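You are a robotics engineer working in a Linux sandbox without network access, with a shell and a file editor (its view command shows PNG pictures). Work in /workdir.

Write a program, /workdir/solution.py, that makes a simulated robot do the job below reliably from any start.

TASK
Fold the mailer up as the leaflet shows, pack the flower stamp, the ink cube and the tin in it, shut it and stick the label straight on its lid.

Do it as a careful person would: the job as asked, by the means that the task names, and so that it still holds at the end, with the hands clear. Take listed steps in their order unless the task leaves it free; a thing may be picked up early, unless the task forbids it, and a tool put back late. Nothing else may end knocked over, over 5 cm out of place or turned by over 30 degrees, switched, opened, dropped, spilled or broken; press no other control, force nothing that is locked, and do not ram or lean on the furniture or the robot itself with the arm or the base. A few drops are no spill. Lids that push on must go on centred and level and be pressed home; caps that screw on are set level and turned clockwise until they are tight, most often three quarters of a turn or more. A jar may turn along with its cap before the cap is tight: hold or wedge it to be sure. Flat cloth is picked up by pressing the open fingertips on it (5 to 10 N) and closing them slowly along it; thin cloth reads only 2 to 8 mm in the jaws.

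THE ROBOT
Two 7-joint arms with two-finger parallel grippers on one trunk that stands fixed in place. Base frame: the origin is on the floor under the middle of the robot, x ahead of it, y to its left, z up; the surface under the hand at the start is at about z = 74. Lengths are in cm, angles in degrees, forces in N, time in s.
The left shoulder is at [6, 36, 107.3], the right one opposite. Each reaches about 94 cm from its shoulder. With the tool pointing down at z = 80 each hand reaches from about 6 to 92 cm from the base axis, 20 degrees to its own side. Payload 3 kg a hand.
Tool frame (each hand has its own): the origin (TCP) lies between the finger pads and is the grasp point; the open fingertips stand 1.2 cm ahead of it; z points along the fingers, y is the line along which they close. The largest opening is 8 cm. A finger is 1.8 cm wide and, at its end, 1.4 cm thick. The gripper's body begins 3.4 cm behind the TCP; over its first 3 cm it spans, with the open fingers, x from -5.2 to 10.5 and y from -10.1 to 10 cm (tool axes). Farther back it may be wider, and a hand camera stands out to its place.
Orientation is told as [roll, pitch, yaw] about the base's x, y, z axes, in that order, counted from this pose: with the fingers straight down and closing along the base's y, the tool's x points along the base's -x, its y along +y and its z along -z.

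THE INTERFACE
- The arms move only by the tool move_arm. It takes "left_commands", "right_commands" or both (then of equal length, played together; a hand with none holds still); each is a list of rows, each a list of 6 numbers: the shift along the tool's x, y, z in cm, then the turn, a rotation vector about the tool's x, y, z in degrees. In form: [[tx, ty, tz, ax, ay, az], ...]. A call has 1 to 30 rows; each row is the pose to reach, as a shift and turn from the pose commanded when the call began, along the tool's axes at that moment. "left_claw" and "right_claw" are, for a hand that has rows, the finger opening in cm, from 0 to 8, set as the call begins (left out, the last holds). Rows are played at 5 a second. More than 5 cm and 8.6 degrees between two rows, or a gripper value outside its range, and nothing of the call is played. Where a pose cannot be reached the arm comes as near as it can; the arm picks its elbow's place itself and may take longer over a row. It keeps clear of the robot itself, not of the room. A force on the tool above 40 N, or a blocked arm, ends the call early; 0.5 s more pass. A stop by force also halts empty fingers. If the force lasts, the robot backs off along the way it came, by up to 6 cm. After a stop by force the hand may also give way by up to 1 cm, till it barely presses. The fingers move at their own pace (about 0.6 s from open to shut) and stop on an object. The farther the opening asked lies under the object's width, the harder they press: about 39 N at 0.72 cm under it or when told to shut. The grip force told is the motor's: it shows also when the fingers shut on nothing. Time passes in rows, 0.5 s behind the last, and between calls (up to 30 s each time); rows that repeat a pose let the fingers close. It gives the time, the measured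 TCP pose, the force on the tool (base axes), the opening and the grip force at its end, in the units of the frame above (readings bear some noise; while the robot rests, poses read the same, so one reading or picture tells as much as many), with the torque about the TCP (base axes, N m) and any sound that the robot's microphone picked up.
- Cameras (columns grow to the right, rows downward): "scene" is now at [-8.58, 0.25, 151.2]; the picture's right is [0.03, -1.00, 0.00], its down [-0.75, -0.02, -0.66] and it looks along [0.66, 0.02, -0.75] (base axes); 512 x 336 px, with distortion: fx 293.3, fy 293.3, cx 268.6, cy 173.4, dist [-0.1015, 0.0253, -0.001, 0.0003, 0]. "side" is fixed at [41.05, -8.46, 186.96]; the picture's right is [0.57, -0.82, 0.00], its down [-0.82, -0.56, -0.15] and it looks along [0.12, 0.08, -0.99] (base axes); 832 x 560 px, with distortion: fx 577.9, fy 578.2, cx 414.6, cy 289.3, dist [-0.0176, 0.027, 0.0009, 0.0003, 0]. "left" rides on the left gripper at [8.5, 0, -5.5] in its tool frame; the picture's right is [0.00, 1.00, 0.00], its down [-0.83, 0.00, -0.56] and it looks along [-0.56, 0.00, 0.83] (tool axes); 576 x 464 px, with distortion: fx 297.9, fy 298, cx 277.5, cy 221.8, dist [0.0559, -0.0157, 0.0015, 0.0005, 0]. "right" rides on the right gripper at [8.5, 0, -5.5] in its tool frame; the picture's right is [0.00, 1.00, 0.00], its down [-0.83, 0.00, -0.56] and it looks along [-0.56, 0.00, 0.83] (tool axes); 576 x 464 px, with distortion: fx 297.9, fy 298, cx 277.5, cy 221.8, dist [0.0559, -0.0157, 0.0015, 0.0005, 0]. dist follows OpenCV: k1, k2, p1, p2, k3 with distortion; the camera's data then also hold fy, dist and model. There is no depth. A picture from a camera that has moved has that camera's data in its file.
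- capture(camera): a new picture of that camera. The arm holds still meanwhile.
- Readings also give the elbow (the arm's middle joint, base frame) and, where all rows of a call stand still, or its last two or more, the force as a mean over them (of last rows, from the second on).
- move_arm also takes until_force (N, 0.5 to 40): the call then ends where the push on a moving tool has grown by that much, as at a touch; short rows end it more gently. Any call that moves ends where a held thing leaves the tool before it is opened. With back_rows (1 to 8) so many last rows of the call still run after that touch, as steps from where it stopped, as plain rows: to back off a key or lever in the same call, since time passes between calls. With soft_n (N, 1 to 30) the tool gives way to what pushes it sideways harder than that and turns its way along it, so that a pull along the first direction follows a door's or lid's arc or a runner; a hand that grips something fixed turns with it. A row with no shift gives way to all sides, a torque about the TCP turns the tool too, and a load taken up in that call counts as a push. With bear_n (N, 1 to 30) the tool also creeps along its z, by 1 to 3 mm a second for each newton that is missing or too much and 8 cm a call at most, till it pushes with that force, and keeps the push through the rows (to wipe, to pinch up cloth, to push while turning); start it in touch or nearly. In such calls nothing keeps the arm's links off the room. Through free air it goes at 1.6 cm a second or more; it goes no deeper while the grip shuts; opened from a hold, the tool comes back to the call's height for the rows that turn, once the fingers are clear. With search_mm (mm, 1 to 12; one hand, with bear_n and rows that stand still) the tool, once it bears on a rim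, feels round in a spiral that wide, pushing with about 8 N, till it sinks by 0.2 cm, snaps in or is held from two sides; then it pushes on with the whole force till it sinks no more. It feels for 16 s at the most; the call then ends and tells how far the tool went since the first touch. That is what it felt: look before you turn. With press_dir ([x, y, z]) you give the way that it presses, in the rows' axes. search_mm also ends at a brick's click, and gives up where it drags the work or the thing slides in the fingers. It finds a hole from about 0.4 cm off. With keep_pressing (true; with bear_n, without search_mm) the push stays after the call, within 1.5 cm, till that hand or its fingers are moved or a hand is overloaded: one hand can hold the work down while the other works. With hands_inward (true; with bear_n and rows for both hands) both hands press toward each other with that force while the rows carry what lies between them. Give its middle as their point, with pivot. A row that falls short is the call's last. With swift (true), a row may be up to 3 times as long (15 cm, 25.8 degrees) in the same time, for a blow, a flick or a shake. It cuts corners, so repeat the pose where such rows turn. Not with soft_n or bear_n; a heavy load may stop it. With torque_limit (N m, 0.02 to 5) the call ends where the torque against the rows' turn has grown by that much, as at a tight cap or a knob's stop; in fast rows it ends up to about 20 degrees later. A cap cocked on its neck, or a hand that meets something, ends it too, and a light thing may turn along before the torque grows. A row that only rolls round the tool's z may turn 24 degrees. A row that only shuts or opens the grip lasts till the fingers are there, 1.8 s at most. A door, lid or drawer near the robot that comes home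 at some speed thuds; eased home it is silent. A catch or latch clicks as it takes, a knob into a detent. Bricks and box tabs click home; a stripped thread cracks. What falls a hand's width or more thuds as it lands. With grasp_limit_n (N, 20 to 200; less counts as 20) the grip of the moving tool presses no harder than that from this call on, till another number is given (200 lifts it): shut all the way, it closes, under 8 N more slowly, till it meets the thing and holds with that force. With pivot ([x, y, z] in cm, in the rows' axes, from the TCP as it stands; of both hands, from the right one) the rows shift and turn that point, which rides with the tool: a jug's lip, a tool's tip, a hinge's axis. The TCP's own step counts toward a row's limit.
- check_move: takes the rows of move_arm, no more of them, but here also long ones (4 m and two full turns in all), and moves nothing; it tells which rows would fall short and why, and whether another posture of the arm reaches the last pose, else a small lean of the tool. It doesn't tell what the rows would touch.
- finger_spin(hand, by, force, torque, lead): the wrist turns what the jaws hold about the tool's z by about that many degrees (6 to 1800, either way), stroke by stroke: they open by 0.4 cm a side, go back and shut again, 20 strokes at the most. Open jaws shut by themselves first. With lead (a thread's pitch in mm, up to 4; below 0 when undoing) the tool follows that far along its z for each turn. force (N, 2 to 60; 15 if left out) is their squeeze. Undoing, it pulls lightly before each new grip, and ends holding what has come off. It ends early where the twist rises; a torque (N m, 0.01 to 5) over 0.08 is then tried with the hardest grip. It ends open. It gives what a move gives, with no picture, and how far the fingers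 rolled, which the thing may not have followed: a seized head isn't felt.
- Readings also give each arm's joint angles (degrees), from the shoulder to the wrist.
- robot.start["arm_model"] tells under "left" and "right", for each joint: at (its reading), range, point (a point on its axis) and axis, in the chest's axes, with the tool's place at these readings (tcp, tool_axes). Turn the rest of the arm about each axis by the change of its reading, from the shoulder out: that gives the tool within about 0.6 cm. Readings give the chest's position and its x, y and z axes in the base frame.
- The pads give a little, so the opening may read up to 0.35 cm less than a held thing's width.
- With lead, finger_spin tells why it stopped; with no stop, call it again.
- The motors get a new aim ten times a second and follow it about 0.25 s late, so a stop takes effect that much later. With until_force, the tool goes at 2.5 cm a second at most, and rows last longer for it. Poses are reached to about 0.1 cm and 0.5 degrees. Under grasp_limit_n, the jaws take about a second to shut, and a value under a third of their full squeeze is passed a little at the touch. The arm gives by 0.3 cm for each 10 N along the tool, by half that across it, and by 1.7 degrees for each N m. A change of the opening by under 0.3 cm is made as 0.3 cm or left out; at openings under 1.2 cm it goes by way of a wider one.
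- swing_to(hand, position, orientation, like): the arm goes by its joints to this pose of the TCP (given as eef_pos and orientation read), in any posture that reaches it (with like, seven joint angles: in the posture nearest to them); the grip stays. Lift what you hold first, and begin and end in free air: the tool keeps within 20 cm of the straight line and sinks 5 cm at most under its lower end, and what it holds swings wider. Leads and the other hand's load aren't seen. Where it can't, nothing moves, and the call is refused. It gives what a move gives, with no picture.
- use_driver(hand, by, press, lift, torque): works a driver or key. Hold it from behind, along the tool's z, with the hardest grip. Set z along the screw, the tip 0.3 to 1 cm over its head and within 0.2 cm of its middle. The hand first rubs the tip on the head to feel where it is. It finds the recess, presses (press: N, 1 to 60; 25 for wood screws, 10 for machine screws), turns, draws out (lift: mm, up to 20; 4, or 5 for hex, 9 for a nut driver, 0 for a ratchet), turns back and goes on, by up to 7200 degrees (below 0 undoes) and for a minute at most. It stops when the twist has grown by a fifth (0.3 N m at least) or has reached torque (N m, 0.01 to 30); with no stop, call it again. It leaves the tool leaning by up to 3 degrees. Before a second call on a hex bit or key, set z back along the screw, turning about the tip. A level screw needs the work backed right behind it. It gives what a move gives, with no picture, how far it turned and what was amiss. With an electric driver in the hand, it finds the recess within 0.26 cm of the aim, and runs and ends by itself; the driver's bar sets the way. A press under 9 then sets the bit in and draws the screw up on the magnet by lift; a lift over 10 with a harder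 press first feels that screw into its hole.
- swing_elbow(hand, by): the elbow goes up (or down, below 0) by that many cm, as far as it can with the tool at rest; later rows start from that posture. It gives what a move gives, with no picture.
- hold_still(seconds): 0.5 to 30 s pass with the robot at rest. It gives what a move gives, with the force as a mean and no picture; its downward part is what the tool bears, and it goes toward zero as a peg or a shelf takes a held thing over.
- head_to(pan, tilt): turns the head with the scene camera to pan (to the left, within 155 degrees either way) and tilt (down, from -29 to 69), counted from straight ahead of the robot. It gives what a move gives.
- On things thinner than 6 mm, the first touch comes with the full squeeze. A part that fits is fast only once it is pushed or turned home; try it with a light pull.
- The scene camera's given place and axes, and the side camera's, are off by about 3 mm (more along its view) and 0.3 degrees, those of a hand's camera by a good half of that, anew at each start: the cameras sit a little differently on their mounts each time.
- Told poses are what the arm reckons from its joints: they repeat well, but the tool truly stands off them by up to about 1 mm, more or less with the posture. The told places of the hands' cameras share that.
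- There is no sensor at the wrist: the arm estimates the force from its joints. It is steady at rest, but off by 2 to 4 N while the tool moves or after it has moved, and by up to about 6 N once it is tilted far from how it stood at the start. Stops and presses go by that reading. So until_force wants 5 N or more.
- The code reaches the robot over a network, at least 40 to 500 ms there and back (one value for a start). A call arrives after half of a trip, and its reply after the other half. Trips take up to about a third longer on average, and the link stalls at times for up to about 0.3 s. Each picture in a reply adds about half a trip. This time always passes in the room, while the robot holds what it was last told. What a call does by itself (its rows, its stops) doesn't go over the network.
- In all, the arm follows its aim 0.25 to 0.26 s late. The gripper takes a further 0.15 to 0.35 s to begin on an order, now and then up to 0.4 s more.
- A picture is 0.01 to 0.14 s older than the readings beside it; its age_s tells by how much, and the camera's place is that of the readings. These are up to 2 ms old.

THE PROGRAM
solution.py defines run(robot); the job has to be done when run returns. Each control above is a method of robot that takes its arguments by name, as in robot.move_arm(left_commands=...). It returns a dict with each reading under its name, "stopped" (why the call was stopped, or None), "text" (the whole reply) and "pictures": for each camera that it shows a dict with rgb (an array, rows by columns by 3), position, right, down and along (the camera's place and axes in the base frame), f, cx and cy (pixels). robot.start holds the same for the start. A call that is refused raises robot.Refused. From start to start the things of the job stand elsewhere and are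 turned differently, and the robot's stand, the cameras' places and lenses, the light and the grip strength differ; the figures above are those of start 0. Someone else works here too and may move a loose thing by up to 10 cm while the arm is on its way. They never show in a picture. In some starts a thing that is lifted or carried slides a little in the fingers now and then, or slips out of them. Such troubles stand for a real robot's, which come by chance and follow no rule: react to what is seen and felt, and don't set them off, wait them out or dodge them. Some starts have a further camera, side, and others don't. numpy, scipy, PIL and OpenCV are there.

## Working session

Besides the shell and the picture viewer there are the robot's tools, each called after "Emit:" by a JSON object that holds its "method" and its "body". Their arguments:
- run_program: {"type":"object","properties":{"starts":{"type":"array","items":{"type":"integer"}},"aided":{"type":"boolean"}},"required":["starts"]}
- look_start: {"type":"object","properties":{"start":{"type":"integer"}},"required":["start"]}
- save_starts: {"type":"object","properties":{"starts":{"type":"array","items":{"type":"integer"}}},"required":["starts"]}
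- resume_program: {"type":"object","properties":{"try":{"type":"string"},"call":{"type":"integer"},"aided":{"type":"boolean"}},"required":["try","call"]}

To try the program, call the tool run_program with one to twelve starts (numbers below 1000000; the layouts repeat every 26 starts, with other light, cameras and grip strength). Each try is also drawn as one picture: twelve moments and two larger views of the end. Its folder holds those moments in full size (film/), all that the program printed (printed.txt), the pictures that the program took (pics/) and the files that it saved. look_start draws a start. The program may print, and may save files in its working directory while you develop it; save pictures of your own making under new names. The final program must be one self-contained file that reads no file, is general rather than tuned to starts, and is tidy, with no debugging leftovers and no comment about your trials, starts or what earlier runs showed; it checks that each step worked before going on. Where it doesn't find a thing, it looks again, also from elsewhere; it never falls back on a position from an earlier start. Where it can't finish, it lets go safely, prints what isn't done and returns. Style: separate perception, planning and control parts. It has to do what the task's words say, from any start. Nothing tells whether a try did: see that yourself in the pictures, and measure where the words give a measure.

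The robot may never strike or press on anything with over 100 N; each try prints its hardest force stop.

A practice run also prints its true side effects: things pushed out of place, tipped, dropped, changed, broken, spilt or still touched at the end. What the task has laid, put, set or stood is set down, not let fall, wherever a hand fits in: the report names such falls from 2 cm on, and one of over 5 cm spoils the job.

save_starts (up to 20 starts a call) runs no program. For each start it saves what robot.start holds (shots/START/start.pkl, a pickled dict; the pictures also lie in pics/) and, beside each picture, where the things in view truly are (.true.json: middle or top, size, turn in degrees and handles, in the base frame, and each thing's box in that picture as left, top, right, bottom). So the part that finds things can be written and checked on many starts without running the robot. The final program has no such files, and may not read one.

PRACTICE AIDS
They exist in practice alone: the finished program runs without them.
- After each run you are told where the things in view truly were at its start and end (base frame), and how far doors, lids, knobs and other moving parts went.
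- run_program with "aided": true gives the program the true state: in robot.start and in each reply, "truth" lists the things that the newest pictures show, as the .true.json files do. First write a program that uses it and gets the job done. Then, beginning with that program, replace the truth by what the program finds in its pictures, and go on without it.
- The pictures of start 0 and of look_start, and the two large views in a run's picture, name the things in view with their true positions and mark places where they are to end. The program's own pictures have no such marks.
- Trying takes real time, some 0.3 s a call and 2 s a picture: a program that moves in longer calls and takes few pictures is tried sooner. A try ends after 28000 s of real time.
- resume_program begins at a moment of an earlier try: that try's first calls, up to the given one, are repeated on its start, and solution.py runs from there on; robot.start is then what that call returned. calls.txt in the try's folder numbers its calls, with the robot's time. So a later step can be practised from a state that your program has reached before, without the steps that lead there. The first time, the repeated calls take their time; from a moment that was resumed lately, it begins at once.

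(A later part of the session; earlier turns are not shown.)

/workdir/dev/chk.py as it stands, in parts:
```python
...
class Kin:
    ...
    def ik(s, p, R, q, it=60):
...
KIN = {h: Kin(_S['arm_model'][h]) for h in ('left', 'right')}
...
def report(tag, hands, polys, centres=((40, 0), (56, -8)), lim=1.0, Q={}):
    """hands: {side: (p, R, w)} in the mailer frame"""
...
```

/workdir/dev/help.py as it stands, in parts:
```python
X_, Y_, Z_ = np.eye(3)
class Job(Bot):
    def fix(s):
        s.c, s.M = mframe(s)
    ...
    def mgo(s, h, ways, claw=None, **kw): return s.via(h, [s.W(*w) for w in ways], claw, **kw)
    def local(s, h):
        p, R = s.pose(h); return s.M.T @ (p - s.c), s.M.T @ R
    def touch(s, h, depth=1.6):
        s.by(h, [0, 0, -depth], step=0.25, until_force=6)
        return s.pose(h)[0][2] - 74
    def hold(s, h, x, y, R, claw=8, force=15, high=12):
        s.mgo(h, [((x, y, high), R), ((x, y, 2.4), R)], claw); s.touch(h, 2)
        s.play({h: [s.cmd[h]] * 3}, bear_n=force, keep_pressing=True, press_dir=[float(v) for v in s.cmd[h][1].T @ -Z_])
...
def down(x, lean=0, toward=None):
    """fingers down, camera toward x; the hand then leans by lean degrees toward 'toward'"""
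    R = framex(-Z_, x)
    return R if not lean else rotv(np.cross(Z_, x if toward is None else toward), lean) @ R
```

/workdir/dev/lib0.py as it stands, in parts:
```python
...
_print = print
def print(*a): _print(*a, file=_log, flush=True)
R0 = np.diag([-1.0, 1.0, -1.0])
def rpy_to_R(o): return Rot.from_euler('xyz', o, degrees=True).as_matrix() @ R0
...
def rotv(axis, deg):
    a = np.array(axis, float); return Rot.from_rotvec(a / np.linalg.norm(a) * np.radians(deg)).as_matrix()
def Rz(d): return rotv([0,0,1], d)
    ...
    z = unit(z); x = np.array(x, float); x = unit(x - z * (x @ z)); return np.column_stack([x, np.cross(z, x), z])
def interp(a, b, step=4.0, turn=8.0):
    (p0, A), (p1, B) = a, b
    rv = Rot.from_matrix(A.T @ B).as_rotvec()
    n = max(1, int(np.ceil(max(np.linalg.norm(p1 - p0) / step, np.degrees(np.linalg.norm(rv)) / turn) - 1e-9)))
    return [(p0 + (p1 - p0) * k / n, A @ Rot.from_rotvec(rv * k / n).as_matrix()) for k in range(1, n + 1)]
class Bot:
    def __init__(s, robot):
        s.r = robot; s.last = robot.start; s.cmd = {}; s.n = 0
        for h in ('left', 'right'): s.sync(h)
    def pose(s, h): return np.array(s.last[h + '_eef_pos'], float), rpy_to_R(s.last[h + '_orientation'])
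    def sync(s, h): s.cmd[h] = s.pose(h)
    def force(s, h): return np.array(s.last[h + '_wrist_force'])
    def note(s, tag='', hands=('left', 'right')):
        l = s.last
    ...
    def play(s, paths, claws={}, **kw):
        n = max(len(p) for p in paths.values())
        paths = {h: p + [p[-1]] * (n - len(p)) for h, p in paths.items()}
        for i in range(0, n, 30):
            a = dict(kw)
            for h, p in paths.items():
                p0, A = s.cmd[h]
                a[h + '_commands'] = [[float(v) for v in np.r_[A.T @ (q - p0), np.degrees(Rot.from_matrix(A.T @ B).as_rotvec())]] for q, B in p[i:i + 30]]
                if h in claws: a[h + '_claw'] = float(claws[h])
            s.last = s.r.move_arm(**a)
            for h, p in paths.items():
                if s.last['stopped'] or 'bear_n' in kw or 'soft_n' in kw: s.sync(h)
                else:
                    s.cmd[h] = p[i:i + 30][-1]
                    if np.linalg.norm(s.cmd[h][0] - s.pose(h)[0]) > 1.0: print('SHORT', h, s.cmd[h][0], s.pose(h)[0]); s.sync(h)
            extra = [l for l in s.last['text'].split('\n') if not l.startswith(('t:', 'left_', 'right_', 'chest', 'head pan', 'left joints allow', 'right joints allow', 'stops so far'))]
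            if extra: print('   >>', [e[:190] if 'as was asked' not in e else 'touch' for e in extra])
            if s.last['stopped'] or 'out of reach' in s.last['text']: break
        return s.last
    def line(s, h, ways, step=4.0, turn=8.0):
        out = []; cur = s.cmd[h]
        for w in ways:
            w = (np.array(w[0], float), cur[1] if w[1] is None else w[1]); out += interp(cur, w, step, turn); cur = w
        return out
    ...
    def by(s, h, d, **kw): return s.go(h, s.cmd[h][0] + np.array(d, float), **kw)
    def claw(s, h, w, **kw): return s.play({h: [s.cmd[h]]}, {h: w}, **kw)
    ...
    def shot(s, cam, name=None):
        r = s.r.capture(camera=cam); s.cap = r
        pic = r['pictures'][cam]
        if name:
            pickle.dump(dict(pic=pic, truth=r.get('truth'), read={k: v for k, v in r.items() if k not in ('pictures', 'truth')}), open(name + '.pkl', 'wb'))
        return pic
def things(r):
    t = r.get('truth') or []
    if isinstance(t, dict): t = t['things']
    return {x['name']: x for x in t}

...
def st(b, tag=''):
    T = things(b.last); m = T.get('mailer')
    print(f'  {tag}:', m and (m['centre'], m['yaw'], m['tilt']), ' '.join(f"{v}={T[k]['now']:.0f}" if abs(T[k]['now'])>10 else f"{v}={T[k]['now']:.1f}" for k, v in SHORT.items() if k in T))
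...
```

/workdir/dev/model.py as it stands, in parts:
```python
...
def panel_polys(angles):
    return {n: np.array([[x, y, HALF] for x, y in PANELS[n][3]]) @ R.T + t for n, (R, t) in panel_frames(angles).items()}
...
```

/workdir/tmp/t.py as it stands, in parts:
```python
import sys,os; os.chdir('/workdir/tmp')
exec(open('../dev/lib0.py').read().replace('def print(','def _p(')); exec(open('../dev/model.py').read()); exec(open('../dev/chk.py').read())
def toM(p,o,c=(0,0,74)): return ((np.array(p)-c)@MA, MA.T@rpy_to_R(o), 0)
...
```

```bash
cd /workdir && cat dev/e2.py; echo ------; cat dev/e3.py; echo -----; cat runs/008_start5/log.txt 2>/dev/null | cut -c1-170 | head -50; python3 - <<'E'
import json,glob,numpy as np
for s in range(26):
    T={}
    for f in glob.glob(f'shots/{s}/pics/*.true.json'):
        for t in json.load(open(f))['things']: T[t['name']]=t
    m=T['mailer']; c=np.array(m['centre'][:2]); a=np.radians(m['yaw']); M=np.array([[np.cos(a),-np.sin(a)],[np.sin(a),np.cos(a)]])
    def f(n): t=T.get(n); return t and (t['centre'][:2],int(t['yaw']))
    print(s,c,int(m['yaw']),'board',f('project board'),'feeder',f('label feeder'))
E
```

```text
def run(robot):
    b = Bot(robot)
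    c, M = mframe(b); W = lambda x, y, z=0: c + M @ np.array([x, y, z]); ex, ey, ez = M.T
    RL = rotv(ex, -15) @ framex([0, 0, -1], ey); RR = framex([0, 0, -1], -ey)
    b.via('right', [(W(-4, -15, 25), RR), (W(-4, -13.5, 2), RR)], 0); b.note('above')
    b.via('left', [(W(-2, 14, 15), RL), (W(-2, 4, 2.5), RL)], 0)
    b.go('left', W(-2, 4, 0.5), step=0.25, until_force=6); b.note('touchL')
    b.play({'left': [b.cmd['left']] * 5}, bear_n=12, keep_pressing=True); b.note('hold')
    b.go('right', W(-4, -13.5, 0.5), step=0.2, until_force=6); b.note('touchR')
    z = b.pose('right')[0][2] - 74
    for x in np.arange(13.2, 12.2, -0.1):
        b.go('right', W(-4, -x, z)); b.note(f'x{x:.1f}', ['right']); st(b)
        if b.force('right') @ -ey > 7: break
    for dz in (0.1, 0.2, 0.4, 0.8, 1.2, 2, 3):
        b.go('right', W(-4, -x + (6.15 - np.sqrt(6.15**2 - dz**2)), z + dz), step=0.3); b.note(f'dz{dz}', ['right']); st(b)
    b.shot('left', 'l'); b.shot('right', 'r')
------
def run(robot):
    b = Bot(robot)
    c, M = mframe(b); W = lambda x, y, z=0: c + M @ np.array([x, y, z]); ex, ey, ez = M.T
    RR = framex([0, 0, -1], -ey)
    def tip(y, z, lean):   # pose with the fingertip's inner edge at (y, z)
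        R = rotv(ex, lean) @ RR
        return W(-4, y, z) - R @ np.array([-0.9, 0, 1.2]), R
    def at(a, r=4.5):
        a = np.radians(a); return -5.85 - r * np.cos(a) - 0.075 * np.sin(a), 0.075 + r * np.sin(a)
    st(b, 'start')
    b.via('right', [tip(-12.6, 3, 0), tip(-12.6, 0.2, 10)], step=1); st(b, 'released')
    b.via('right', [tip(-11.75, 0.2, 10), tip(-11.4, 1.4, 15), tip(-10.6, 2.4, 20), tip(*at(45), 20)], step=0.7); st(b, 'at45')
    for a0, a1 in ((45, 65), (65, 90), (90, 110), (110, 130)):
        b.via('right', [tip(*at(a), 20) for a in np.arange(max(a0 - 45, 18), a0 + 1, 8)[::-1]], step=1); st(b, 'rel')
        b.via('right', [tip(*at(a), 20) for a in list(np.arange(max(a0 - 45, 18), a1, 8)) + [a1]], step=1); st(b, f'at{a1}'); b.note()
    b.via('right', [tip(*at(a), 20) for a in np.arange(55, 130, 8)[::-1]], step=1); st(b, 'rel')
    b.last = robot.hold_still(seconds=10); st(b, 'wait')
    b.shot('left', 'l'); b.shot('right', 'r')
-----
[above] t=3.9 L p=[ 58.28  16.31 103.56] o=[0.2 0.  0. ] F=[ 0.8 -1.9 -0.2] w=7.99 g=0.0 | R p=[ 47.81 -33.65  76.06] o=[-0.1  0.  76.9] F=[-0.3  0.  -1.3] w=0.0 g=29.9 |
   >> ['touch']
[touchL] t=10.1 L p=[ 53.78 -17.08  75.63] o=[  -0.1  -15.  -102.8] F=[ 1.6 -1.2  0.7] w=0.0 g=30.2 | R p=[ 47.8  -33.69  75.97] o=[-0.1  0.  76.8] F=[0.4 1.8 0.3] w=0.0 
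[hold] t=11.8 L p=[ 53.89 -17.24  75.61] o=[   0.2  -15.  -102.8] F=[1.5 0.6 9.2] w=0.0 g=29.5 | R p=[ 47.79 -33.68  75.98] o=[-0.1  0.  76.8] F=[0.4 1.8 0.3] w=0.0 g=29.
   >> ['touch']
[touchR] t=13.7 L p=[ 53.89 -17.24  75.61] o=[   0.2  -15.  -102.8] F=[ 0.5  3.2 11.6] w=0.0 g=29.6 | R p=[ 47.74 -33.66  75.23] o=[-0.1  0.  76.8] F=[0.4 0.5 1.4] w=0.0 
[x13.2] t=14.6 R p=[ 47.94 -33.43  75.25] o=[-0.1  0.  76.8] F=[ 0.1  0.2 -1.3] w=0.0 g=30.0 |
  : ([54.9, -21.6, 74.1], -13.0, 0) F=0.0 B=0.0 lid=-0.0 Lo=0.0 Lt=-0.0 Lfe=0.0 Lbe=0.0 Ro=0.0 Rfe=-0.0 Rbe=0.0
[x13.1] t=15.5 R p=[ 48.   -33.29  75.24] o=[-0.1  0.  76.8] F=[ 0.7 -0.4  1. ] w=0.0 g=29.9 |
  : ([54.9, -21.6, 74.1], -13.0, 0) F=0.0 B=0.0 lid=-0.0 Lo=0.0 Lt=-0.0 Lfe=0.0 Lbe=0.0 Ro=0.0 Rfe=-0.0 Rbe=0.0
[x13.0] t=16.4 R p=[ 48.01 -33.22  75.24] o=[-0.1  0.  76.8] F=[ 0.4 -1.7 -1.2] w=0.0 g=30.3 |
  : ([54.9, -21.6, 74.1], -13.0, 0) F=0.0 B=0.0 lid=-0.0 Lo=0.0 Lt=-0.0 Lfe=0.0 Lbe=0.0 Ro=0.0 Rfe=-0.0 Rbe=0.0
[x12.9] t=17.2 R p=[ 48.04 -33.22  75.24] o=[ 0.   0.  76.8] F=[-1.1 -3.4 -1.3] w=0.0 g=30.0 |
  : ([54.9, -21.6, 74.1], -13.0, 0) F=0.0 B=0.0 lid=-0.0 Lo=0.0 Lt=-0.0 Lfe=0.0 Lbe=0.0 Ro=0.0 Rfe=-0.0 Rbe=0.0
[x12.8] t=18.1 R p=[ 48.03 -33.22  75.25] o=[-0.1  0.1 76.7] F=[ 0.  -6.4 -1.4] w=0.0 g=29.3 |
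  : ([54.9, -21.6, 74.1], -13.0, 0) F=0.1 B=0.0 lid=-0.0 Lo=0.0 Lt=-0.0 Lfe=0.0 Lbe=0.0 Ro=0.0 Rfe=-0.0 Rbe=0.0
[x12.7] t=19.0 R p=[ 48.02 -33.19  75.24] o=[-0.1  0.1 76.7] F=[-0.9 -8.8 -1.1] w=0.0 g=29.9 |
  : ([54.9, -21.6, 74.1], -13.0, 0) F=0.0 B=0.0 lid=-0.0 Lo=0.0 Lt=-0.0 Lfe=0.0 Lbe=0.0 Ro=0.0 Rfe=-0.0 Rbe=0.0
[dz0.1] t=19.9 R p=[ 48.01 -33.18  75.24] o=[ 0.   0.2 76.7] F=[-0.9 -8.6 -1. ] w=0.0 g=29.3 |
  : ([54.9, -21.6, 74.1], -13.0, 0) F=0.0 B=0.0 lid=-0.0 Lo=0.0 Lt=-0.0 Lfe=0.0 Lbe=0.0 Ro=0.0 Rfe=-0.0 Rbe=0.0
[dz0.2] t=20.8 R p=[ 48.   -33.16  75.35] o=[ 0.1  0.2 76.7] F=[-3.7 -8.7 -0.5] w=0.0 g=30.0 |
  : ([54.9, -21.6, 74.1], -13.0, 0) F=0.9 B=0.0 lid=-0.0 Lo=0.0 Lt=-0.0 Lfe=0.0 Lbe=0.0 Ro=0.0 Rfe=-0.0 Rbe=0.0
[dz0.4] t=21.6 R p=[ 48.04 -33.15  75.63] o=[ 0.1  0.2 76.7] F=[-3.8 -8.5 -1.3] w=0.0 g=29.1 |
  : ([54.9, -21.6, 74.1], -13.0, 0) F=3.5 B=0.0 lid=-0.0 Lo=0.0 Lt=-0.0 Lfe=0.0 Lbe=0.0 Ro=0.0 Rfe=-0.0 Rbe=0.0
[dz0.8] t=22.7 R p=[ 48.03 -33.1   76.02] o=[-0.1  0.2 76.7] F=[ 0.1 -8.3 -1.4] w=0.0 g=30.0 |
  : ([54.9, -21.6, 74.1], -13.0, 0) F=7.1 B=0.0 lid=0.0 Lo=0.0 Lt=-0.0 Lfe=0.0 Lbe=0.0 Ro=0.0 Rfe=-0.0 Rbe=0.0
[dz1.2] t=23.8 R p=[ 48.03 -33.01  76.38] o=[ 0.   0.2 76.7] F=[-0.8 -8.3 -1.8] w=0.0 g=29.4 |
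  : ([54.9, -21.5, 74.1], -13.0, 0) F=11 B=0.0 lid=0.0 Lo=0.0 Lt=-0.0 Lfe=0.0 Lbe=0.0 Ro=0.0 Rfe=-0.0 Rbe=0.0
[dz2] t=25.1 R p=[ 48.1  -32.83  77.19] o=[-0.1  0.2 76.7] F=[-1.7 -7.4 -0.9] w=0.0 g=29.7 |
  : ([54.9, -21.5, 74.1], -13.0, 0) F=18 B=0.0 lid=0.0 Lo=0.0 Lt=-0.0 Lfe=0.0 Lbe=0.0 Ro=0.0 Rfe=-0.0 Rbe=0.0
[dz3] t=26.6 R p=[ 48.21 -32.38  78.28] o=[-0.1  0.1 76.7] F=[-1.7 -7.2 -0.4] w=0.0 g=30.1 |
  : ([54.9, -21.5, 74.1], -13.0, 0) F=29 B=0.0 lid=0.0 Lo=0.0 Lt=-0.0 Lfe=-0.0 Lbe=0.0 Ro=0.0 Rfe=-0.0 Rbe=0.0
0 [57.5 -1.6] -125 board ([50.6, 37.9], 25) feeder None
1 [60.8 -3.3] -19 board ([59.9, 41.8], 34) feeder ([64.0, -28.0], -90)
2 [51.3  3.3] -80 board ([52.7, 35.0], 116) feeder ([65.5, -32.4], -73)
3 [59.7 -8.3] -177 board ([54.2, 20.8], 47) feeder None
4 [54.6 -9.7] -95 board ([58.8, 27.0], 152) feeder ([66.6, -39.2], -98)
5 [ 54.8 -21.4] -13 board ([55.4, 19.2], -115) feeder ([63.8, -47.6], -66)
6 [49.6  0.3] -91 board ([57.2, 39.7], -142) feeder None
7 [40.9  0.2] -105 board ([48.0, 36.3], 42) feeder None
8 [49.5 -3.4] -72 board ([49.3, 24.0], 95) feeder ([62.4, -37.7], -94)
9 [43.2  7.6] -64 board ([43.8, 32.5], -77) feeder ([57.0, -28.2], -84)
10 [54.7  5.3] -77 board None feeder ([70.0, -28.3], -113)
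11 [43.7 -7. ] -127 board ([61.0, 19.5], 106) feeder ([57.5, -47.9], -68)
12 [49.5  3.7] 138 board ([60.3, 27.5], 60) feeder ([56.7, -32.6], -59)
13 [44.7 11.9] -105 board ([46.0, 42.7], 77) feeder ([58.1, -22.9], -111)
14 [44.8 -5.2] -59 board ([47.0, 29.4], 110) feeder ([55.4, -38.1], -110)
15 [50.8 -3.1] -69 board None feeder None
16 [41.3  7.2] -102 board ([43.8, 42.6], -12) feeder None
17 [56.3 11.9] -147 board None feeder ([69.3, -27.2], -105)
18 [47.8  5.1] -96 board ([57.2, 34.0], 123) feeder ([63.2, -26.6], -71)
19 [41.1 -3.2] -81 board ([39.5, 27.9], -109) feeder ([48.9, -34.6], -74)
20 [44.2 -1.1] -26 board ([50.9, 37.6], 127) feeder ([59.3, -31.9], -114)
21 [49.6 -4.2] -116 board ([63.6, 28.7], -84) feeder None
22 [56.2 -0.7] -118 board ([56.2, 22.2], 86) feeder None
23 [40.3  1.4] -90 board ([43.1, 41.7], -163) feeder ([53.0, -23.1], -106)
24 [ 54.4 -13.2] -32 board ([43.7, 22.2], -179) feeder ([61.4, -42.5], -120)
25 [50.1 -3.6] -84 board ([52.3, 32.8], -62) feeder ([59.5, -37.5], -76)
```

```bash
cd /workdir && cat > tmp/t2.py <<'E'
import sys,os; os.chdir('/workdir/tmp')
exec(open('../dev/lib0.py').read().replace('def print(','def _p(')); exec(open('../dev/model.py').read()); exec(open('../dev/chk.py').read())
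for h in ('left','right'):
    K=KIN[h]; print(h,K.rng.tolist(), K.at)
    for p in ([50,0,77],[40,0,77],[65,0,77]):
        for sg in (1,-1):
            q=K.at.copy(); out=[]
            for yaw in range(0,sg*271,sg*15):
                q,e=K.ik(np.array(p,float),rpy_to_R([0,0,yaw]),q)
                if e>0.3: break
                out.append((yaw,q.round().astype(int).tolist()))
            print(p,out[0] if sg>0 else '',out[-1])
E
python3 tmp/t2.py
```

```text
left [[-164.0, 164.0], [-99.0, 99.0], [-164.0, 164.0], [6.0, 174.0], [-164.0, 164.0], [-33.0, 179.0], [-209.0, 119.0]] [  5.45   7.69  -0.24 120.64   0.    51.73   5.17]
[50, 0, 77] (0, [34, 34, 4, 121, -6, 25, 43]) (75, [36, 34, 3, 121, -4, 25, 117])
[50, 0, 77]  (-255, [28, 34, 10, 121, -13, 26, -207])
[40, 0, 77] (0, [40, 27, 5, 136, -8, 17, 52]) (75, [49, 26, -2, 136, 3, 17, 119])
[40, 0, 77]  (-270, [30, 27, 13, 136, -20, 19, -209])
[65, 0, 77] (0, [29, 49, 3, 91, -3, 40, 33]) (75, [30, 49, 2, 91, -2, 40, 107])
[65, 0, 77]  (-240, [25, 49, 7, 91, -8, 40, -204])
right [[-164.0, 164.0], [-99.0, 99.0], [-164.0, 164.0], [6.0, 174.0], [-164.0, 164.0], [-33.0, 179.0], [-209.0, 119.0]] [  6.04  -7.21   5.73 132.82   0.74  54.33  11.2 ]
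[50, 0, 77] (0, [34, 34, 4, 121, -6, 25, 43]) (255, [28, 34, 10, 121, -13, 26, -207])
[50, 0, 77]  (-75, [36, 34, 3, 121, -4, 25, 117])
[40, 0, 77] (0, [40, 27, 5, 136, -8, 17, 52]) (270, [30, 27, 13, 136, -20, 19, -209])
[40, 0, 77]  (-75, [49, 26, -2, 136, 3, 17, 119])
[65, 0, 77] (0, [29, 49, 3, 91, -3, 40, 33]) (240, [25, 49, 7, 91, -8, 40, -204])
[65, 0, 77]  (-75, [30, 49, 2, 91, -2, 40, 107])
```

```bash
cd /workdir && cat >> dev/help.py <<'E'
def tipped(point, R, at=(-0.9, 0, 1.2)):
    """pose that puts the tool point 'at' on point"""
    return np.array(point, float) - R @ np.array(at, float), R
def about(pose, point, axis, deg):
    G = rotv(axis, deg); return np.array(point, float) + G @ (pose[0] - np.array(point, float)), G @ pose[1]
def ft(b, h, tag=''):
    l = b.last; print(f"   {tag} {h[0]} p={b.local(h)[0]} F={b.M.T @ np.array(l[h+'_wrist_force'])} T={b.M.T @ np.array(l[h+'_torque'])} w={l[h+'_gripper_width']} g={l[h+'_finger_force']} t={l['t']}")
E
cat > dev/e5.py <<'E'
def run(robot):
    b = Job(robot); b.fix()
    V = {-95: 0, -91: 1, -90: 2, -84: 3}[int(things(b.last)['mailer']['yaw'])]
    RW = down(-Y_)
    b.mgo('right', [((2.6, -20, 20), RW), ((2.6, -13.6, 2.2), RW)], 0)
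    b.hold('left', 1, 3.0, down(Y_, 18), high=15); ft(b, 'left', 'hold')
    z = b.touch('right') - 1.2; print('z', z)
    def arc(a, r, lean, dz=0):
        a = np.radians(a); return tipped((2.6, -5.85 - r * np.cos(a), z + dz + r * np.sin(a)), down(-Y_, lean))
    b.mgo('right', [arc(0, 6.7, 0, 0.04)]); b.mgo('right', [arc(0, 5.85, 0, 0.03)], step=0.3); ft(b, 'right', 'pre'); st(b)
    if V in (0, 3):
        b.mgo('right', [arc(a, 5.85, 0, 0.03) for a in np.arange(4, 33, 4)]); st(b, 'lift32')
        b.mgo('right', [arc(25, 7.2, 0), arc(2, 7.2, 15)], step=1.5); st(b, 'rel')
        b.mgo('right', [arc(2, 6.0, 15), arc(10, 5.7, 20), arc(20, 5.3, 25), arc(30, 4.8, 30), arc(40, 4.5, 30)], step=1); st(b, 'second')
    else:
        for a0 in (0, 16, 32, 48):
            b.mgo('right', [arc(a, 5.85, max(0, a - 10) * (0.6 if V == 1 else 0), 0.03) for a in np.arange(a0 + 4, a0 + 17, 4)]); st(b, f'lift{a0+16}'); ft(b, 'right')
        b.mgo('right', [arc(62, 4.5, 30)], step=0.5); st(b, 'in')
        b.mgo('right', [arc(40, 4.5, 30)], step=1); st(b, 'back')
    cur = 40
    for a1 in (60, 75, 90, 105, 112):
        b.mgo('right', [arc(a, 4.5, 25) for a in list(np.arange(cur, a1, 8)) + [a1]], step=1); st(b, f'at{a1}'); ft(b, 'right')
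        cur = max(20, a1 - 45)
        b.mgo('right', [arc(a, 4.5, 25) for a in np.arange(a1, cur - 1, -8)], step=1); st(b, 'rel')
    b.mgo('right', [((14, -16, 15), RW), ((22, -8, 20), down(X_))])
    b.by('left', [0, 0, 12]); b.fix()
    P = (np.array([-4, -5.85, 5.0]), down(-X_))
    b.mgo('left', [((-4, -5.85, 12), P[1]), P], 5); st(b, 'open')
    b.claw('left', 0); b.last = robot.hold_still(seconds=1); ft(b, 'left', 'pinch'); st(b)
    for dz in (1, 3, 6, 10):
        b.mgo('left', [(P[0] + [0, 0, dz], P[1])], step=1.5); b.last = robot.hold_still(seconds=1); ft(b, 'left', f'up{dz}'); st(b)
    b.shot('scene', 'up'); b.shot('right', 'upr')
    b.mgo('left', [P], step=1.5); st(b, 'down')
    for a in (-10, -20, -30, 0):
        b.mgo('left', [about(P, (0, -5.85, 0.075), X_, a)], turn=4); b.last = robot.hold_still(seconds=1); ft(b, 'left', f'fold{a}'); st(b)
    b.mgo('left', [P], turn=4); st(b)
E
cat dev/lib0.py dev/model.py dev/help.py dev/e5.py > solution.py
```

```text
(no output)
```

Emit:
{"method": "run_program", "body": {"starts": [4,6,23], "aided": true}}

```text
start 4: the program ran to its end; ended at 66 s after 45 calls; force stops 0; side effects: none; picture: runs/012_start4/film.png
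truly, at the start (base frame, cm): mailer middle [54.6, -9.7, 74.1], turned -95.0 degrees; flower stamp middle [54.9, 19.7, 75.8], turned 156.0 degrees; mailer inside top [55.0, -9.8, 74.2], turned -95.0 degrees; ink cube middle [58.8, 27.0, 75.8], turned 146.0 degrees; tin middle [62.7, 34.3, 75.7], turned 152.0 degrees; label middle [62.4, -38.6, 81.5], turned -98.0 degrees; project board middle [58.8, 27.0, 74.4], turned 152.0 degrees; mailer right wall top middle [53.3, -24.7, 74.1], turned to 0.0 degrees (shut 90.0, open 0.0); mailer right inner wall middle [53.0, -28.0, 74.1], turned to 0.0 degrees (shut 90.0, open 0.0); mailer right outer wall middle [53.6, -21.4, 74.1], turned to -0.0 degrees (shut 90.0, open 0.0); mailer right back ear middle [62.4, -21.4, 74.1], turned to 0.0 degrees (shut 90.0, open 0.0); mailer right front ear middle [44.9, -19.9, 74.1], turned to -0.0 degrees (shut 90.0, open 0.0); label feeder middle [66.6, -39.2, 77.7], turned -98.0 degrees; mailer back wall middle [63.5, -10.5, 74.1], turned to -0.0 degrees (shut 90.0, open 0.0); mailer right lid wing middle [71.6, -21.3, 74.1], turned to 0.0 degrees (shut 90.0, open 0.0); mailer left inner wall middle [56.1, 8.5, 74.1], turned to 0.0 degrees (shut 90.0, open 0.0)
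truly, at the end (base frame, cm): mailer middle [54.6, -9.7, 74.1], turned -95.0 degrees; flower stamp middle [54.9, 19.7, 75.8], turned 156.0 degrees; mailer inside top [55.0, -9.8, 74.2], turned -95.0 degrees; ink cube middle [58.8, 27.0, 75.8], turned 146.0 degrees; tin middle [62.7, 34.3, 75.7], turned 152.0 degrees; label middle [62.4, -38.6, 81.5], turned -98.0 degrees; mailer front wall middle [45.7, -9.0, 74.1], turned to 0.0 degrees (shut 90.0, open 0.0); mailer right front ear middle [44.9, -19.9, 74.1], turned to -0.0 degrees (shut 90.0, open 0.0); mailer left front ear middle [46.7, 1.9, 74.1], turned to -0.0 degrees (shut 90.0, open 0.0); mailer right outer wall middle [53.6, -21.4, 74.1], turned to -0.0 degrees (shut 90.0, open 0.0); mailer right wall top middle [53.3, -24.7, 74.1], turned to 0.0 degrees (shut 90.0, open 0.0); mailer left outer wall middle [55.6, 1.9, 74.1], turned to -0.0 degrees (shut 90.0, open 0.0); mailer right inner wall middle [53.0, -28.0, 74.1], turned to 0.0 degrees (shut 90.0, open 0.0); mailer back wall middle [63.5, -10.5, 74.1], turned to -0.0 degrees (shut 90.0, open 0.0); mailer left wall top middle [55.9, 5.2, 74.1], turned to 0.0 degrees (shut 90.0, open 0.0); mailer right back ear middle [62.4, -21.4, 74.1], turned to 0.0 degrees (shut 90.0, open 0.0)
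truly, parts that move: mailer right wall top turns from 90 (shut) to 0 (open) degrees: 0 at the start, 0 to 0 on the way, 0 at the end; mailer right inner wall turns from 90 (shut) to 0 (open) degrees: 0 at the start, 0 to 0 on the way, 0 at the end; mailer right outer wall turns from 90 (shut) to 0 (open) degrees: -0 at the start, -0 to -0 on the way, -0 at the end; mailer right back ear turns from 90 (shut) to 0 (open) degrees: 0 at the start, 0 to 0 on the way, 0 at the end; mailer right front ear turns from 90 (shut) to 0 (open) degrees: -0 at the start, -0 to -0 on the way, -0 at the end; mailer back wall turns from 90 (shut) to 0 (open) degrees: -0 at the start, -0 to -0 on the way, -0 at the end; mailer right lid wing turns from 90 (shut) to 0 (open) degrees: 0 at the start, 0 to 0 on the way, 0 at the end; mailer left inner wall turns from 90 (shut) to 0 (open) degrees: 0 at the start, 0 to 0 on the way, 0 at the end

start 6: the program ran to its end; ended at 63 s after 48 calls; force stops 0; side effects: none; picture: runs/012_start6/film.png
truly, at the start (base frame, cm): mailer middle [49.6, 0.3, 74.1], turned -91.0 degrees; flower stamp middle [62.3, 33.1, 75.8], turned -138.0 degrees; mailer inside top [50.0, 0.3, 74.2], turned -91.0 degrees; ink cube middle [57.2, 39.7, 75.8], turned -148.0 degrees; tin middle [52.1, 46.2, 75.7], turned -142.0 degrees; label middle [63.3, -27.2, 81.5], turned -63.0 degrees; mailer front wall middle [40.7, 0.5, 74.1], turned to 0.0 degrees (shut 90.0, open 0.0); mailer right front ear middle [40.7, -10.5, 74.1], turned to -0.0 degrees (shut 90.0, open 0.0); mailer right outer wall middle [49.4, -11.4, 74.1], turned to -0.0 degrees (shut 90.0, open 0.0); mailer right wall top middle [49.4, -14.7, 74.1], turned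 to 0.0 degrees (shut 90.0, open 0.0); project board middle [57.2, 39.7, 74.4], turned -142.0 degrees; mailer right inner wall middle [49.3, -18.0, 74.1], turned to 0.0 degrees (shut 90.0, open 0.0); mailer left front ear middle [41.0, 11.4, 74.1], turned to -0.0 degrees (shut 90.0, open 0.0); mailer right back ear middle [58.2, -10.7, 74.1], turned to 0.0 degrees (shut 90.0, open 0.0); mailer back wall middle [58.6, 0.2, 74.1], turned to -0.0 degrees (shut 90.0, open 0.0); mailer left outer wall middle [49.8, 12.0, 74.1], turned to -0.0 degrees (shut 90.0, open 0.0)
truly, at the end (base frame, cm): mailer middle [50.0, 0.4, 74.1], turned -91.0 degrees; flower stamp middle [62.3, 33.1, 75.8], turned -138.0 degrees; mailer inside top [50.4, 0.4, 74.2], turned -91.0 degrees; ink cube middle [57.2, 39.7, 75.8], turned -148.0 degrees; tin middle [52.1, 46.2, 75.7], turned -142.0 degrees; label middle [63.3, -27.2, 81.5], turned -63.0 degrees; mailer right front ear middle [41.1, -10.4, 74.1], turned to 0.0 degrees (shut 90.0, open 0.0); mailer front wall middle [41.1, 0.5, 74.1], turned to 0.0 degrees (shut 90.0, open 0.0); mailer right outer wall middle [49.8, -11.3, 74.1], turned to -0.0 degrees (shut 90.0, open 0.0); mailer right wall top middle [49.8, -14.7, 74.1], turned to 0.0 degrees (shut 90.0, open 0.0); mailer right inner wall middle [49.8, -18.0, 74.1], turned to 0.0 degrees (shut 90.0, open 0.0); mailer left front ear middle [41.4, 11.4, 74.1], turned to -0.0 degrees (shut 90.0, open 0.0); mailer right back ear middle [58.7, -10.7, 74.1], turned to 0.0 degrees (shut 90.0, open 0.0); mailer back wall middle [59.0, 0.2, 74.1], turned to 0.0 degrees (shut 90.0, open 0.0); mailer left outer wall middle [50.2, 12.1, 74.1], turned to -0.0 degrees (shut 90.0, open 0.0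); mailer left wall top middle [50.2, 15.4, 74.1], turned to 0.0 degrees (shut 90.0, open 0.0)
truly, parts that move: mailer front wall turns from 90 (shut) to 0 (open) degrees: 0 at the start, 0 to 0 on the way, 0 at the end; mailer right front ear turns from 90 (shut) to 0 (open) degrees: -0 at the start, -0 to -0 on the way, 0 at the end; mailer right outer wall turns from 90 (shut) to 0 (open) degrees: -0 at the start, -0 to -0 on the way, -0 at the end; mailer right wall top turns from 90 (shut) to 0 (open) degrees: 0 at the start, 0 to 0 on the way, 0 at the end; mailer right inner wall turns from 90 (shut) to 0 (open) degrees: 0 at the start, 0 to 0 on the way, 0 at the end; mailer left front ear turns from 90 (shut) to 0 (open) degrees: -0 at the start, -0 to -0 on the way, -0 at the end; mailer right back ear turns from 90 (shut) to 0 (open) degrees: 0 at the start, 0 to 0 on the way, 0 at the end; mailer back wall turns from 90 (shut) to 0 (open) degrees: -0 at the start, -0 to -0 on the way, 0 at the end

start 23: the program ran to its end; ended at 59 s after 48 calls; force stops 0; side effects: none; picture: runs/012_start23/film.png
truly, at the start (base frame, cm): mailer middle [40.3, 1.4, 74.1], turned -90.0 degrees; flower stamp middle [45.5, 33.8, 75.8], turned -159.0 degrees; mailer inside top [40.7, 1.4, 74.2], turned -90.0 degrees; ink cube middle [43.1, 41.7, 75.8], turned -169.0 degrees; tin middle [40.7, 49.6, 75.7], turned -163.0 degrees; label middle [48.9, -21.9, 81.5], turned -106.0 degrees; mailer right back ear middle [49.0, -9.6, 74.1], turned to 0.0 degrees (shut 90.0, open 0.0); mailer back wall middle [49.2, 1.4, 74.1], turned to -0.0 degrees (shut 90.0, open 0.0); mailer right outer wall middle [40.2, -10.3, 74.1], turned to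 -0.0 degrees (shut 90.0, open 0.0); mailer right lid wing middle [58.2, -8.7, 74.1], turned to 0.0 degrees (shut 90.0, open 0.0); mailer right wall top middle [40.2, -13.6, 74.1], turned to 0.0 degrees (shut 90.0, open 0.0); label feeder middle [53.0, -23.1, 77.7], turned -106.0 degrees; mailer right inner wall middle [40.2, -16.9, 74.1], turned to 0.0 degrees (shut 90.0, open 0.0); mailer lid middle [58.0, 1.3, 74.1], turned to -0.0 degrees (shut 90.0, open 0.0); project board middle [43.1, 41.7, 74.4], turned -163.0 degrees; mailer right front ear middle [31.4, -9.5, 74.1], turned to -0.0 degrees (shut 90.0, open 0.0)
truly, at the end (base frame, cm): mailer middle [40.7, 1.4, 74.1], turned -90.0 degrees; flower stamp middle [45.5, 33.8, 75.8], turned -159.0 degrees; mailer inside top [41.1, 1.4, 74.2], turned -90.0 degrees; ink cube middle [43.1, 41.7, 75.8], turned -169.0 degrees; tin middle [40.7, 49.6, 75.7], turned -163.0 degrees; label middle [48.9, -21.9, 81.5], turned -106.0 degrees; mailer front wall middle [31.8, 1.4, 74.1], turned to -0.0 degrees (shut 90.0, open 0.0); mailer right front ear middle [32.0, -9.5, 74.1], turned to -0.0 degrees (shut 90.0, open 0.0); mailer right outer wall middle [40.8, -10.3, 74.1], turned to 0.0 degrees (shut 90.0, open 0.0); mailer left front ear middle [31.9, 12.3, 74.1], turned to -0.0 degrees (shut 90.0, open 0.0); mailer right wall top middle [40.8, -13.6, 74.1], turned to -0.0 degrees (shut 90.0, open 0.0); mailer left outer wall middle [40.7, 13.1, 74.1], turned to 0.0 degrees (shut 90.0, open 0.0); mailer left wall top middle [40.7, 16.4, 74.1], turned to -0.0 degrees (shut 90.0, open 0.0); mailer left back ear middle [49.5, 12.4, 74.1], turned to 0.0 degrees (shut 90.0, open 0.0); mailer back wall middle [49.7, 1.4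, 74.1], turned to 0.0 degrees (shut 90.0, open 0.0); mailer left inner wall middle [40.7, 19.7, 74.1], turned to -0.0 degrees (shut 90.0, open 0.0)
truly, parts that move: mailer right back ear turns from 90 (shut) to 0 (open) degrees: 0 at the start, 0 to 0 on the way, 0 at the end; mailer back wall turns from 90 (shut) to 0 (open) degrees: -0 at the start, -0 to -0 on the way, 0 at the end; mailer right outer wall turns from 90 (shut) to 0 (open) degrees: -0 at the start, -0 to -0 on the way, 0 at the end; mailer right lid wing turns from 90 (shut) to 0 (open) degrees: 0 at the start, 0 to 0 on the way, 0 at the end; mailer right wall top turns from 90 (shut) to 0 (open) degrees: 0 at the start, 0 to 0 on the way, -0 at the end; mailer right inner wall turns from 90 (shut) to 0 (open) degrees: 0 at the start, 0 to 0 on the way, -0 at the end; mailer lid turns from 90 (shut) to 0 (open) degrees: -0 at the start, -0 to -0 on the way, -0 at the end; mailer right front ear turns from 90 (shut) to 0 (open) degrees: -0 at the start, -0 to -0 on the way, -0 at the end
```

```bash
cd /workdir; ./L 2 130 | head -16; ./L 1 130 | head -14;  ./L 3 130 | head -12
```

```text
/workdir/runs/012_start4 02:19:21
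SHORT left [ 57.5  -10.96  76.4 ] [58.8   1.31 92.08]
   >> ['left hand out of reach, approached as far as the arm can: row 16 (row 16: joint 7 at its end (1 is at the shoulder); short
SHORT left [58.8   1.31 90.08] [58.86  1.4  91.43]
   >> ['left hand out of reach, approached as far as the arm can: row 4 (row 4: the arm would meet the other arm; short by 0.4 cm 
   >> ["left hand out of reach, approached as far as the arm can: row 1 (row 1: the arm would meet the robot's body; short by 0.0 
   hold l p=[-11.42   3.29  17.22] F=[-0.98  0.82  0.6 ] T=[-0.12  0.04  0.13] w=8.01 g=0.0 t=10.8
   >> ['the left forearm leant on something, up to 15 N', 'stopped in row 1 (left hand): the arm was blocked (forearm on the other
z 0.6900000000000006
   >> ['the right wrist leant on something, up to 34 N', 'hardest press of base, trunk or arm so far: 32 N']
   >> ['the right wrist leant on something, up to 37 N', 'hardest press of base, trunk or arm so far: 32 N']
   pre r p=[  2.62 -12.98   1.72] F=[-0.58 -1.46  2.7 ] T=[ 0.09 -0.07  0.07] w=0.0 g=27.0 t=14.8
  : ([54.6, -9.7, 74.1], -95.0, 0) F=0.0 Lo=-0.0 Lt=0.0 Li=0.0 Lfe=-0.0 Lbe=0.0 Ro=-0.0 Rt=0.0 Ri=0.0 Rfe=-0.0
SHORT right [ 42.71 -11.27  79.02] [ 41.43 -11.18  75.73]
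   >> ['right hand out of reach, approached as far as the arm can: row 1 (row 1: the arm would meet the other arm; short by 0.4 cm
  lift32: ([54.6, -9.7, 74.1], -95.0, 0) F=0.0 Lo=-0.0 Lt=0.0 Li=0.0 Lfe=-0.0 Lbe=0.0 Ro=-0.0 Rt=0.0 Ri=0.0 Rfe=-0.0
/workdir/runs/012_start6 02:19:21
SHORT left [52.58 -0.75 76.4 ] [51.72  9.64 93.93]
   >> ['left hand out of reach, approached as far as the arm can: row 17 (row 17: the arm would meet the other arm; short by 0.6 c
   hold l p=[-9.36  1.97 16.31] F=[ 1.62 -0.87  0.5 ] T=[ 0.11  0.16 -0.02] w=8.01 g=0.2 t=11.8
z -0.5900000000000005
   pre r p=[  2.57 -12.59   0.66] F=[ 0.52 -1.09  0.2 ] T=[ 0.18 -0.06  0.04] w=0.0 g=19.5 t=15.9
  : ([50.0, 0.4, 74.1], -91.0, 0) F=-0.0 B=0.0 Lo=0.0 Lt=-0.0 Li=-0.0 Lfe=-0.0 Lbe=0.0 Ro=-0.0 Rt=0.0 Rfe=0.0
  lift16: ([50.0, 0.4, 74.1], -91.0, 0) F=0.0 B=0.0 Lo=-0.0 Lt=0.0 Li=0.0 Lfe=-0.0 Lbe=0.0 Ro=-0.0 Rt=0.0 Rfe=0.0
    r p=[  2.62 -12.42   2.22] F=[ 0.51 -0.69 -0.2 ] T=[ 0.22 -0.19  0.04] w=0.0 g=19.7 t=17.3
  lift32: ([50.0, 0.4, 74.1], -91.0, 0) F=0.0 B=0.0 Lo=-0.0 Lt=0.0 Li=0.0 Lfe=-0.0 Lbe=0.0 Ro=-0.0 Rt=0.0 Rfe=0.0
    r p=[  2.65 -11.94   3.52] F=[ 0.3   0.01 -0.3 ] T=[ 0.01 -0.16 -0.08] w=0.0 g=19.5 t=18.7
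  lift48: ([50.0, 0.4, 74.1], -91.0, 0) F=0.0 B=0.0 Lo=-0.0 Lt=0.0 Li=0.0 Lfe=-0.0 Lbe=0.0 Ro=-0.0 Rt=0.0 Rfe=0.0
    r p=[  2.62 -10.99   4.53] F=[ 0.91 -0.68 -0.3 ] T=[ 0.13 -0.08 -0.07] w=0.0 g=19.8 t=20.7
SHORT right [39.74 -2.13 79.23] [38.56 -2.06 78.65]
/workdir/runs/012_start23 02:19:21
SHORT left [43.3  0.4 76.4] [43.88 11.99 91.91]
   >> ['left hand out of reach, approached as far as the arm can: row 18 (row 18: joint 7 at its end (1 is at the shoulder); short
SHORT left [43.88 11.99 89.91] [43.87 11.99 91.47]
   >> ['left hand out of reach, approached as far as the arm can: row 4 (row 4: the arm would meet the other arm; short by 0.5 cm 
   >> ["left hand out of reach, approached as far as the arm can: row 1 (row 1: the arm would meet the robot's body; short by 0.0 
   hold l p=[-10.6    3.56  17.38] F=[-0.8  1.  -3.1] T=[-0.27  0.09  0.08] w=8.0 g=0.1 t=10.3
   >> ['touch']
z 0.050000000000000044
   pre r p=[  2.55 -12.56   1.26] F=[-0.  -0.8  0.5] T=[ 0.05 -0.07  0.03] w=0.0 g=27.5 t=14.1
  : ([40.7, 1.4, 74.1], -90.0, 0) F=-0.0 B=0.0 Lo=0.0 Lt=-0.0 Li=-0.0 Lfe=-0.0 Lbe=0.0 Ro=0.0 Rt=-0.0 Rfe=-0.0
  lift16: ([40.7, 1.4, 74.1], -90.0, 0) F=-0.0 B=0.0 Lo=0.0 Lt=-0.0 Li=-0.0 Lfe=-0.0 Lbe=0.0 Ro=0.0 Rt=-0.0 Rfe=-0.0
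```

```bash
cd /workdir && head -c 1500 runs/012_start6/calls.txt; echo; head -3 runs/012_start6/log.txt; head -3 runs/012_start4/log.txt; ls runs/012_start6 runs/012_start6/film; python3 -c "
import pickle
d=pickle.load(open('shots/4/start.pkl','rb'))
print(d['arm_model']); print([k for k in d])"
```

```text
1 2.6 s move_arm
2 8.4 s move_arm
3 10.6 s move_arm
4 11.8 s move_arm
5 13.8 s move_arm
6 14.7 s move_arm
7 15.9 s move_arm
8 17.3 s move_arm
9 18.7 s move_arm
10 20.7 s move_arm
11 21.7 s move_arm
12 22.6 s move_arm
13 23.4 s move_arm
14 24.3 s move_arm
15 25.1 s move_arm
16 25.9 s move_arm
17 26.8 s move_arm
18 27.6 s move_arm
19 29.4 s move_arm
20 30.2 s move_arm
21 31.9 s move_arm
22 32.7 s move_arm
23 33.5 s move_arm
24 34.7 s move_arm
25 36.1 s move_arm
26 37.4 s move_arm
27 39.0 s move_arm
28 40.6 s hold_still
29 41.5 s move_arm
30 43.1 s hold_still
31 44.0 s move_arm
32 45.7 s hold_still
33 46.5 s move_arm
34 48.2 s hold_still
35 49.0 s move_arm
36 50.6 s hold_still
37 50.8 s capture
38 50.9 s capture
39 51.8 s move_arm
40 52.7 s move_arm
41 54.3 s hold_still
42 55.1 s move_arm
43 56.8 s hold_still
44 57.6 s move_arm
45 59.2 s hold_still
46 60.1 s move_arm
47 61.7 s hold_still
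48 62.5 s move_arm

SHORT left [52.58 -0.75 76.4 ] [51.72  9.64 93.93]
   >> ['left hand out of reach, approached as far as the arm can: row 17 (row 17: the arm would meet the other arm; short by 0.6 cm and 2.0 degrees)']
   hold l p=[-9.36  1.97 16.31] F=[ 1.62 -0.87  0.5 ] T=[ 0.11  0.16 -0.02] w=8.01 g=0.2 t=11.8
SHORT left [ 57.5  -10.96  76.4 ] [58.8   1.31 92.08]
   >> ['left hand out of reach, approached as far as the arm can: row 16 (row 16: joint 7 at its end (1 is at the shoulder); short by 1.0 cm and 4.0 degrees)']
SHORT left [58.8   1.31 90.08] [58.86  1.4  91.43]
runs/012_start6:
calls.txt
film
film.png
log.txt
pics
printed.txt
solution.py
up.pkl
upr.pkl

runs/012_start6/film:
00_0s.png
01_8s.png
02_14s.png
03_21s.png
04_26s.png
05_32s.png
06_43s.png
07_48s.png
08_51s.png
09_57s.png
10_63s.png
11_63s.png
{'left': {'at': [5.45, 7.69, -0.24, 120.64, 0.0, 51.73, 5.17], 'range': [[-164.0, 164.0], [-99.0, 99.0], [-164.0, 164.0], [6.0, 174.0], [-164.0, 164.0], [-33.0, 179.0], [-209.0, 119.0]], 'point': [[6.0, 36.0, 0.0], [6.0, 36.0, 0.0], [10.21, 35.6, 31.32], [18.35, 34.86, 30.21], [53.45, 31.67, 12.87], [53.45, 31.67, 12.87], [62.2, 30.87, 2.16]], 'axis': [[0.0, 0.0, -1.0], [0.0949, 0.9955, 0.0], [-0.1332, 0.0127, -0.991], [0.0908, 0.9959, 0.0006], [-0.7813, 0.0709, 0.6201], [0.0908, 0.9959, 0.0006], [0.0009, -0.0007, 1.0]], 'slides': [False, False, False, False, False, False, False], 'tcp': [62.19, 30.88, -7.84], 'tool_axes': [[-1.0, 0.0007, 0.0009], [0.0007, 1.0, 0.0007], [-0.0009, 0.0007, -1.0]]}, 'right': {'at': [6.04, -7.21, 5.73, 132.82, 0.74, 54.33, 11.2], 'range': [[-164.0, 164.0], [-99.0, 99.0], [-164.0, 164.0], [6.0, 174.0], [-164.0, 164.0], [-33.0, 179.0], [-209.0, 119.0]], 'point': [[6.0, -36.0, 0.0], [6.0, -36.0, 0.0], [2.05, -36.42, 31.35], [10.07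, -34.74, 32.38], [45.37, -27.61, 16.71], [45.37, -27.61, 16.71], [54.01, -25.91, 6.01]], 'axis': [[0.0, 0.0, 1.0], [-0.1053, 0.9944, 0.0], [-0.1249, -0.0132, 0.9921], [-0.2033, 0.979, -0.0125], [0.7972, 0.158, -0.5827], [-0.1959, 0.9806, -0.002], [0.0009, -0.0019, -1.0]], 'slides': [False, False, False, False, False, False, False], 'tcp': [54.02, -25.93, -3.99], 'tool_axes': [[-1.0, -0.0017, -0.0009], [-0.0017, 1.0, -0.0019], [0.0009, -0.0019, -1.0]]}}
['stopped', 'text', 't', 'left_eef_pos', 'left_orientation', 'left_wrist_force', 'left_torque', 'left_gripper_width', 'left_finger_force', 'left_joint angles', 'left_elbow', 'right_eef_pos', 'right_orientation', 'right_wrist_force', 'right_torque', 'right_gripper_width', 'right_finger_force', 'right_joint angles', 'right_elbow', 'chest position', 'chest axes', 'head pan, tilt', 'pictures', 'arm_model']
```

```bash
cd /workdir && python3 - <<'E'
s=open('dev/lib0.py').read()
a=s.index('def interp('); b=s.index('class Bot:')
s=s[:a]+'''YAW_MID = {'left': -90.0, 'right': 90.0}
def split(R, h):
    z = R[:, 2]; ax = np.cross([0, 0, -1.0], z); n = np.linalg.norm(ax)
    tilt = ax / n * np.arctan2(n, -z[2]) if n > 1e-9 else np.zeros(3)
    G = Rot.from_rotvec(-tilt).as_matrix() @ R @ R0
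    return tilt, (np.degrees(np.arctan2(G[1, 0], G[0, 0])) - YAW_MID[h] + 180) % 360 - 180 + YAW_MID[h]
def interp(a, b, step, turn, h):
    (p0, A), (p1, B) = a, b
    (t0, y0), (t1, y1) = split(A, h), split(B, h)
    n = max(1, int(np.ceil(max(np.linalg.norm(p1 - p0) / step, np.hypot(np.degrees(np.linalg.norm(t1 - t0)), y1 - y0) / turn) - 1e-9)))
    while True:
        out = [(p0 + (p1 - p0) * u, Rot.from_rotvec(t0 + (t1 - t0) * u).as_matrix() @ Rz(y0 + (y1 - y0) * u) @ R0) for u in np.arange(n + 1) / n]
        if max(Rot.from_matrix(u[1].T @ v[1]).magnitude() for u, v in zip(out, out[1:])) < np.radians(8.4): return out[1:]
        n += 1
class Stuck(Exception): pass
'''+s[b:]
s=s.replace('interp(cur, w, step, turn)','interp(cur, w, step, turn, h)')
s=s.replace("if s.last['stopped'] or 'out of reach' in s.last['text']: break","if 'out of reach' in s.last['text'] or 'blocked' in s.last['text']: raise Stuck([s.last[k + '_joint angles'] for k in ('left', 'right')])\n            if s.last['stopped']: break")
s+='''
def guarded(f):
    def run(robot):
        try: f(robot)
        except Exception:
            import traceback; print(traceback.format_exc()[-700:])
    return run
'''
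open('dev/lib0.py','w').write(s)
s=open('dev/e5.py').read()
s='@guarded\n'+s.replace("    b.mgo('right', [((2.6, -20, 20), RW), ((2.6, -13.6, 2.2), RW)], 0)\n    b.hold('left', 1, 3.0, down(Y_, 18), high=15)","    b.mgo('right', [((25, -10, 25), RW)], 0)\n    b.mgo('left', [((-20, 3, 25), down(Y_, 18))])\n    b.hold('left', 1, 3.0, down(Y_, 18), high=15)\n    b.mgo('right', [((14, -15, 10), RW), ((2.6, -13.6, 2.2), RW)], 0)")
open('dev/e5.py','w').write(s)
E
cat > tmp/t.py <<'E'
import sys,os; os.chdir('/workdir/tmp')
exec(open('../dev/lib0.py').read().replace('def print(','def _p(')); exec(open('../dev/model.py').read()); exec(open('../dev/help.py').read()); exec(open('../dev/chk.py').read())
def arc(a, r, lean):
    a = np.radians(a); return (*tipped((2.6, -5.85 - r * np.cos(a), r * np.sin(a)), down(-Y_, lean)),0)
H=(np.array([1,3,1.6]),down(Y_,18),8)
for a,r,l in ((0,6,0),(30,6,0),(64,5.85,0),(112,4.5,25)):
    report(f'{a}',{'left':H,'right':arc(a,r,l)},panel_polys({'F':a}),centres=((40,0),(56,-8)))
report('in',{'left':H,'right':(np.array([14,-15,10]),down(-Y_),0)},{})
E
python3 tmp/t.py
```

```text
0 l.finger|table 0.18 l.finger|base 0.03 r.finger|table 0.00 r.finger|F 0.00 hands 6.8 [arms 1.4] [arms 1.4]
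30 l.finger|table 0.18 l.finger|base 0.03 r.finger|F -0.01 hands 6.1 [arms 0.2] [arms 0.2]
64 l.finger|table 0.18 l.finger|base 0.03 r.finger|F -0.04 hands 4.2 [arms -2.1] [arms -2.1]
112 l.finger|table 0.18 l.finger|base 0.03 r.finger|F -0.05 hands 2.7 [r:err8.4 j7=119 arms -4.9] [arms 2.5]
in l.finger|table 0.18 hands 13.8 [r:err1.7 j4=174 arms 7.6] [arms 7.6]
```

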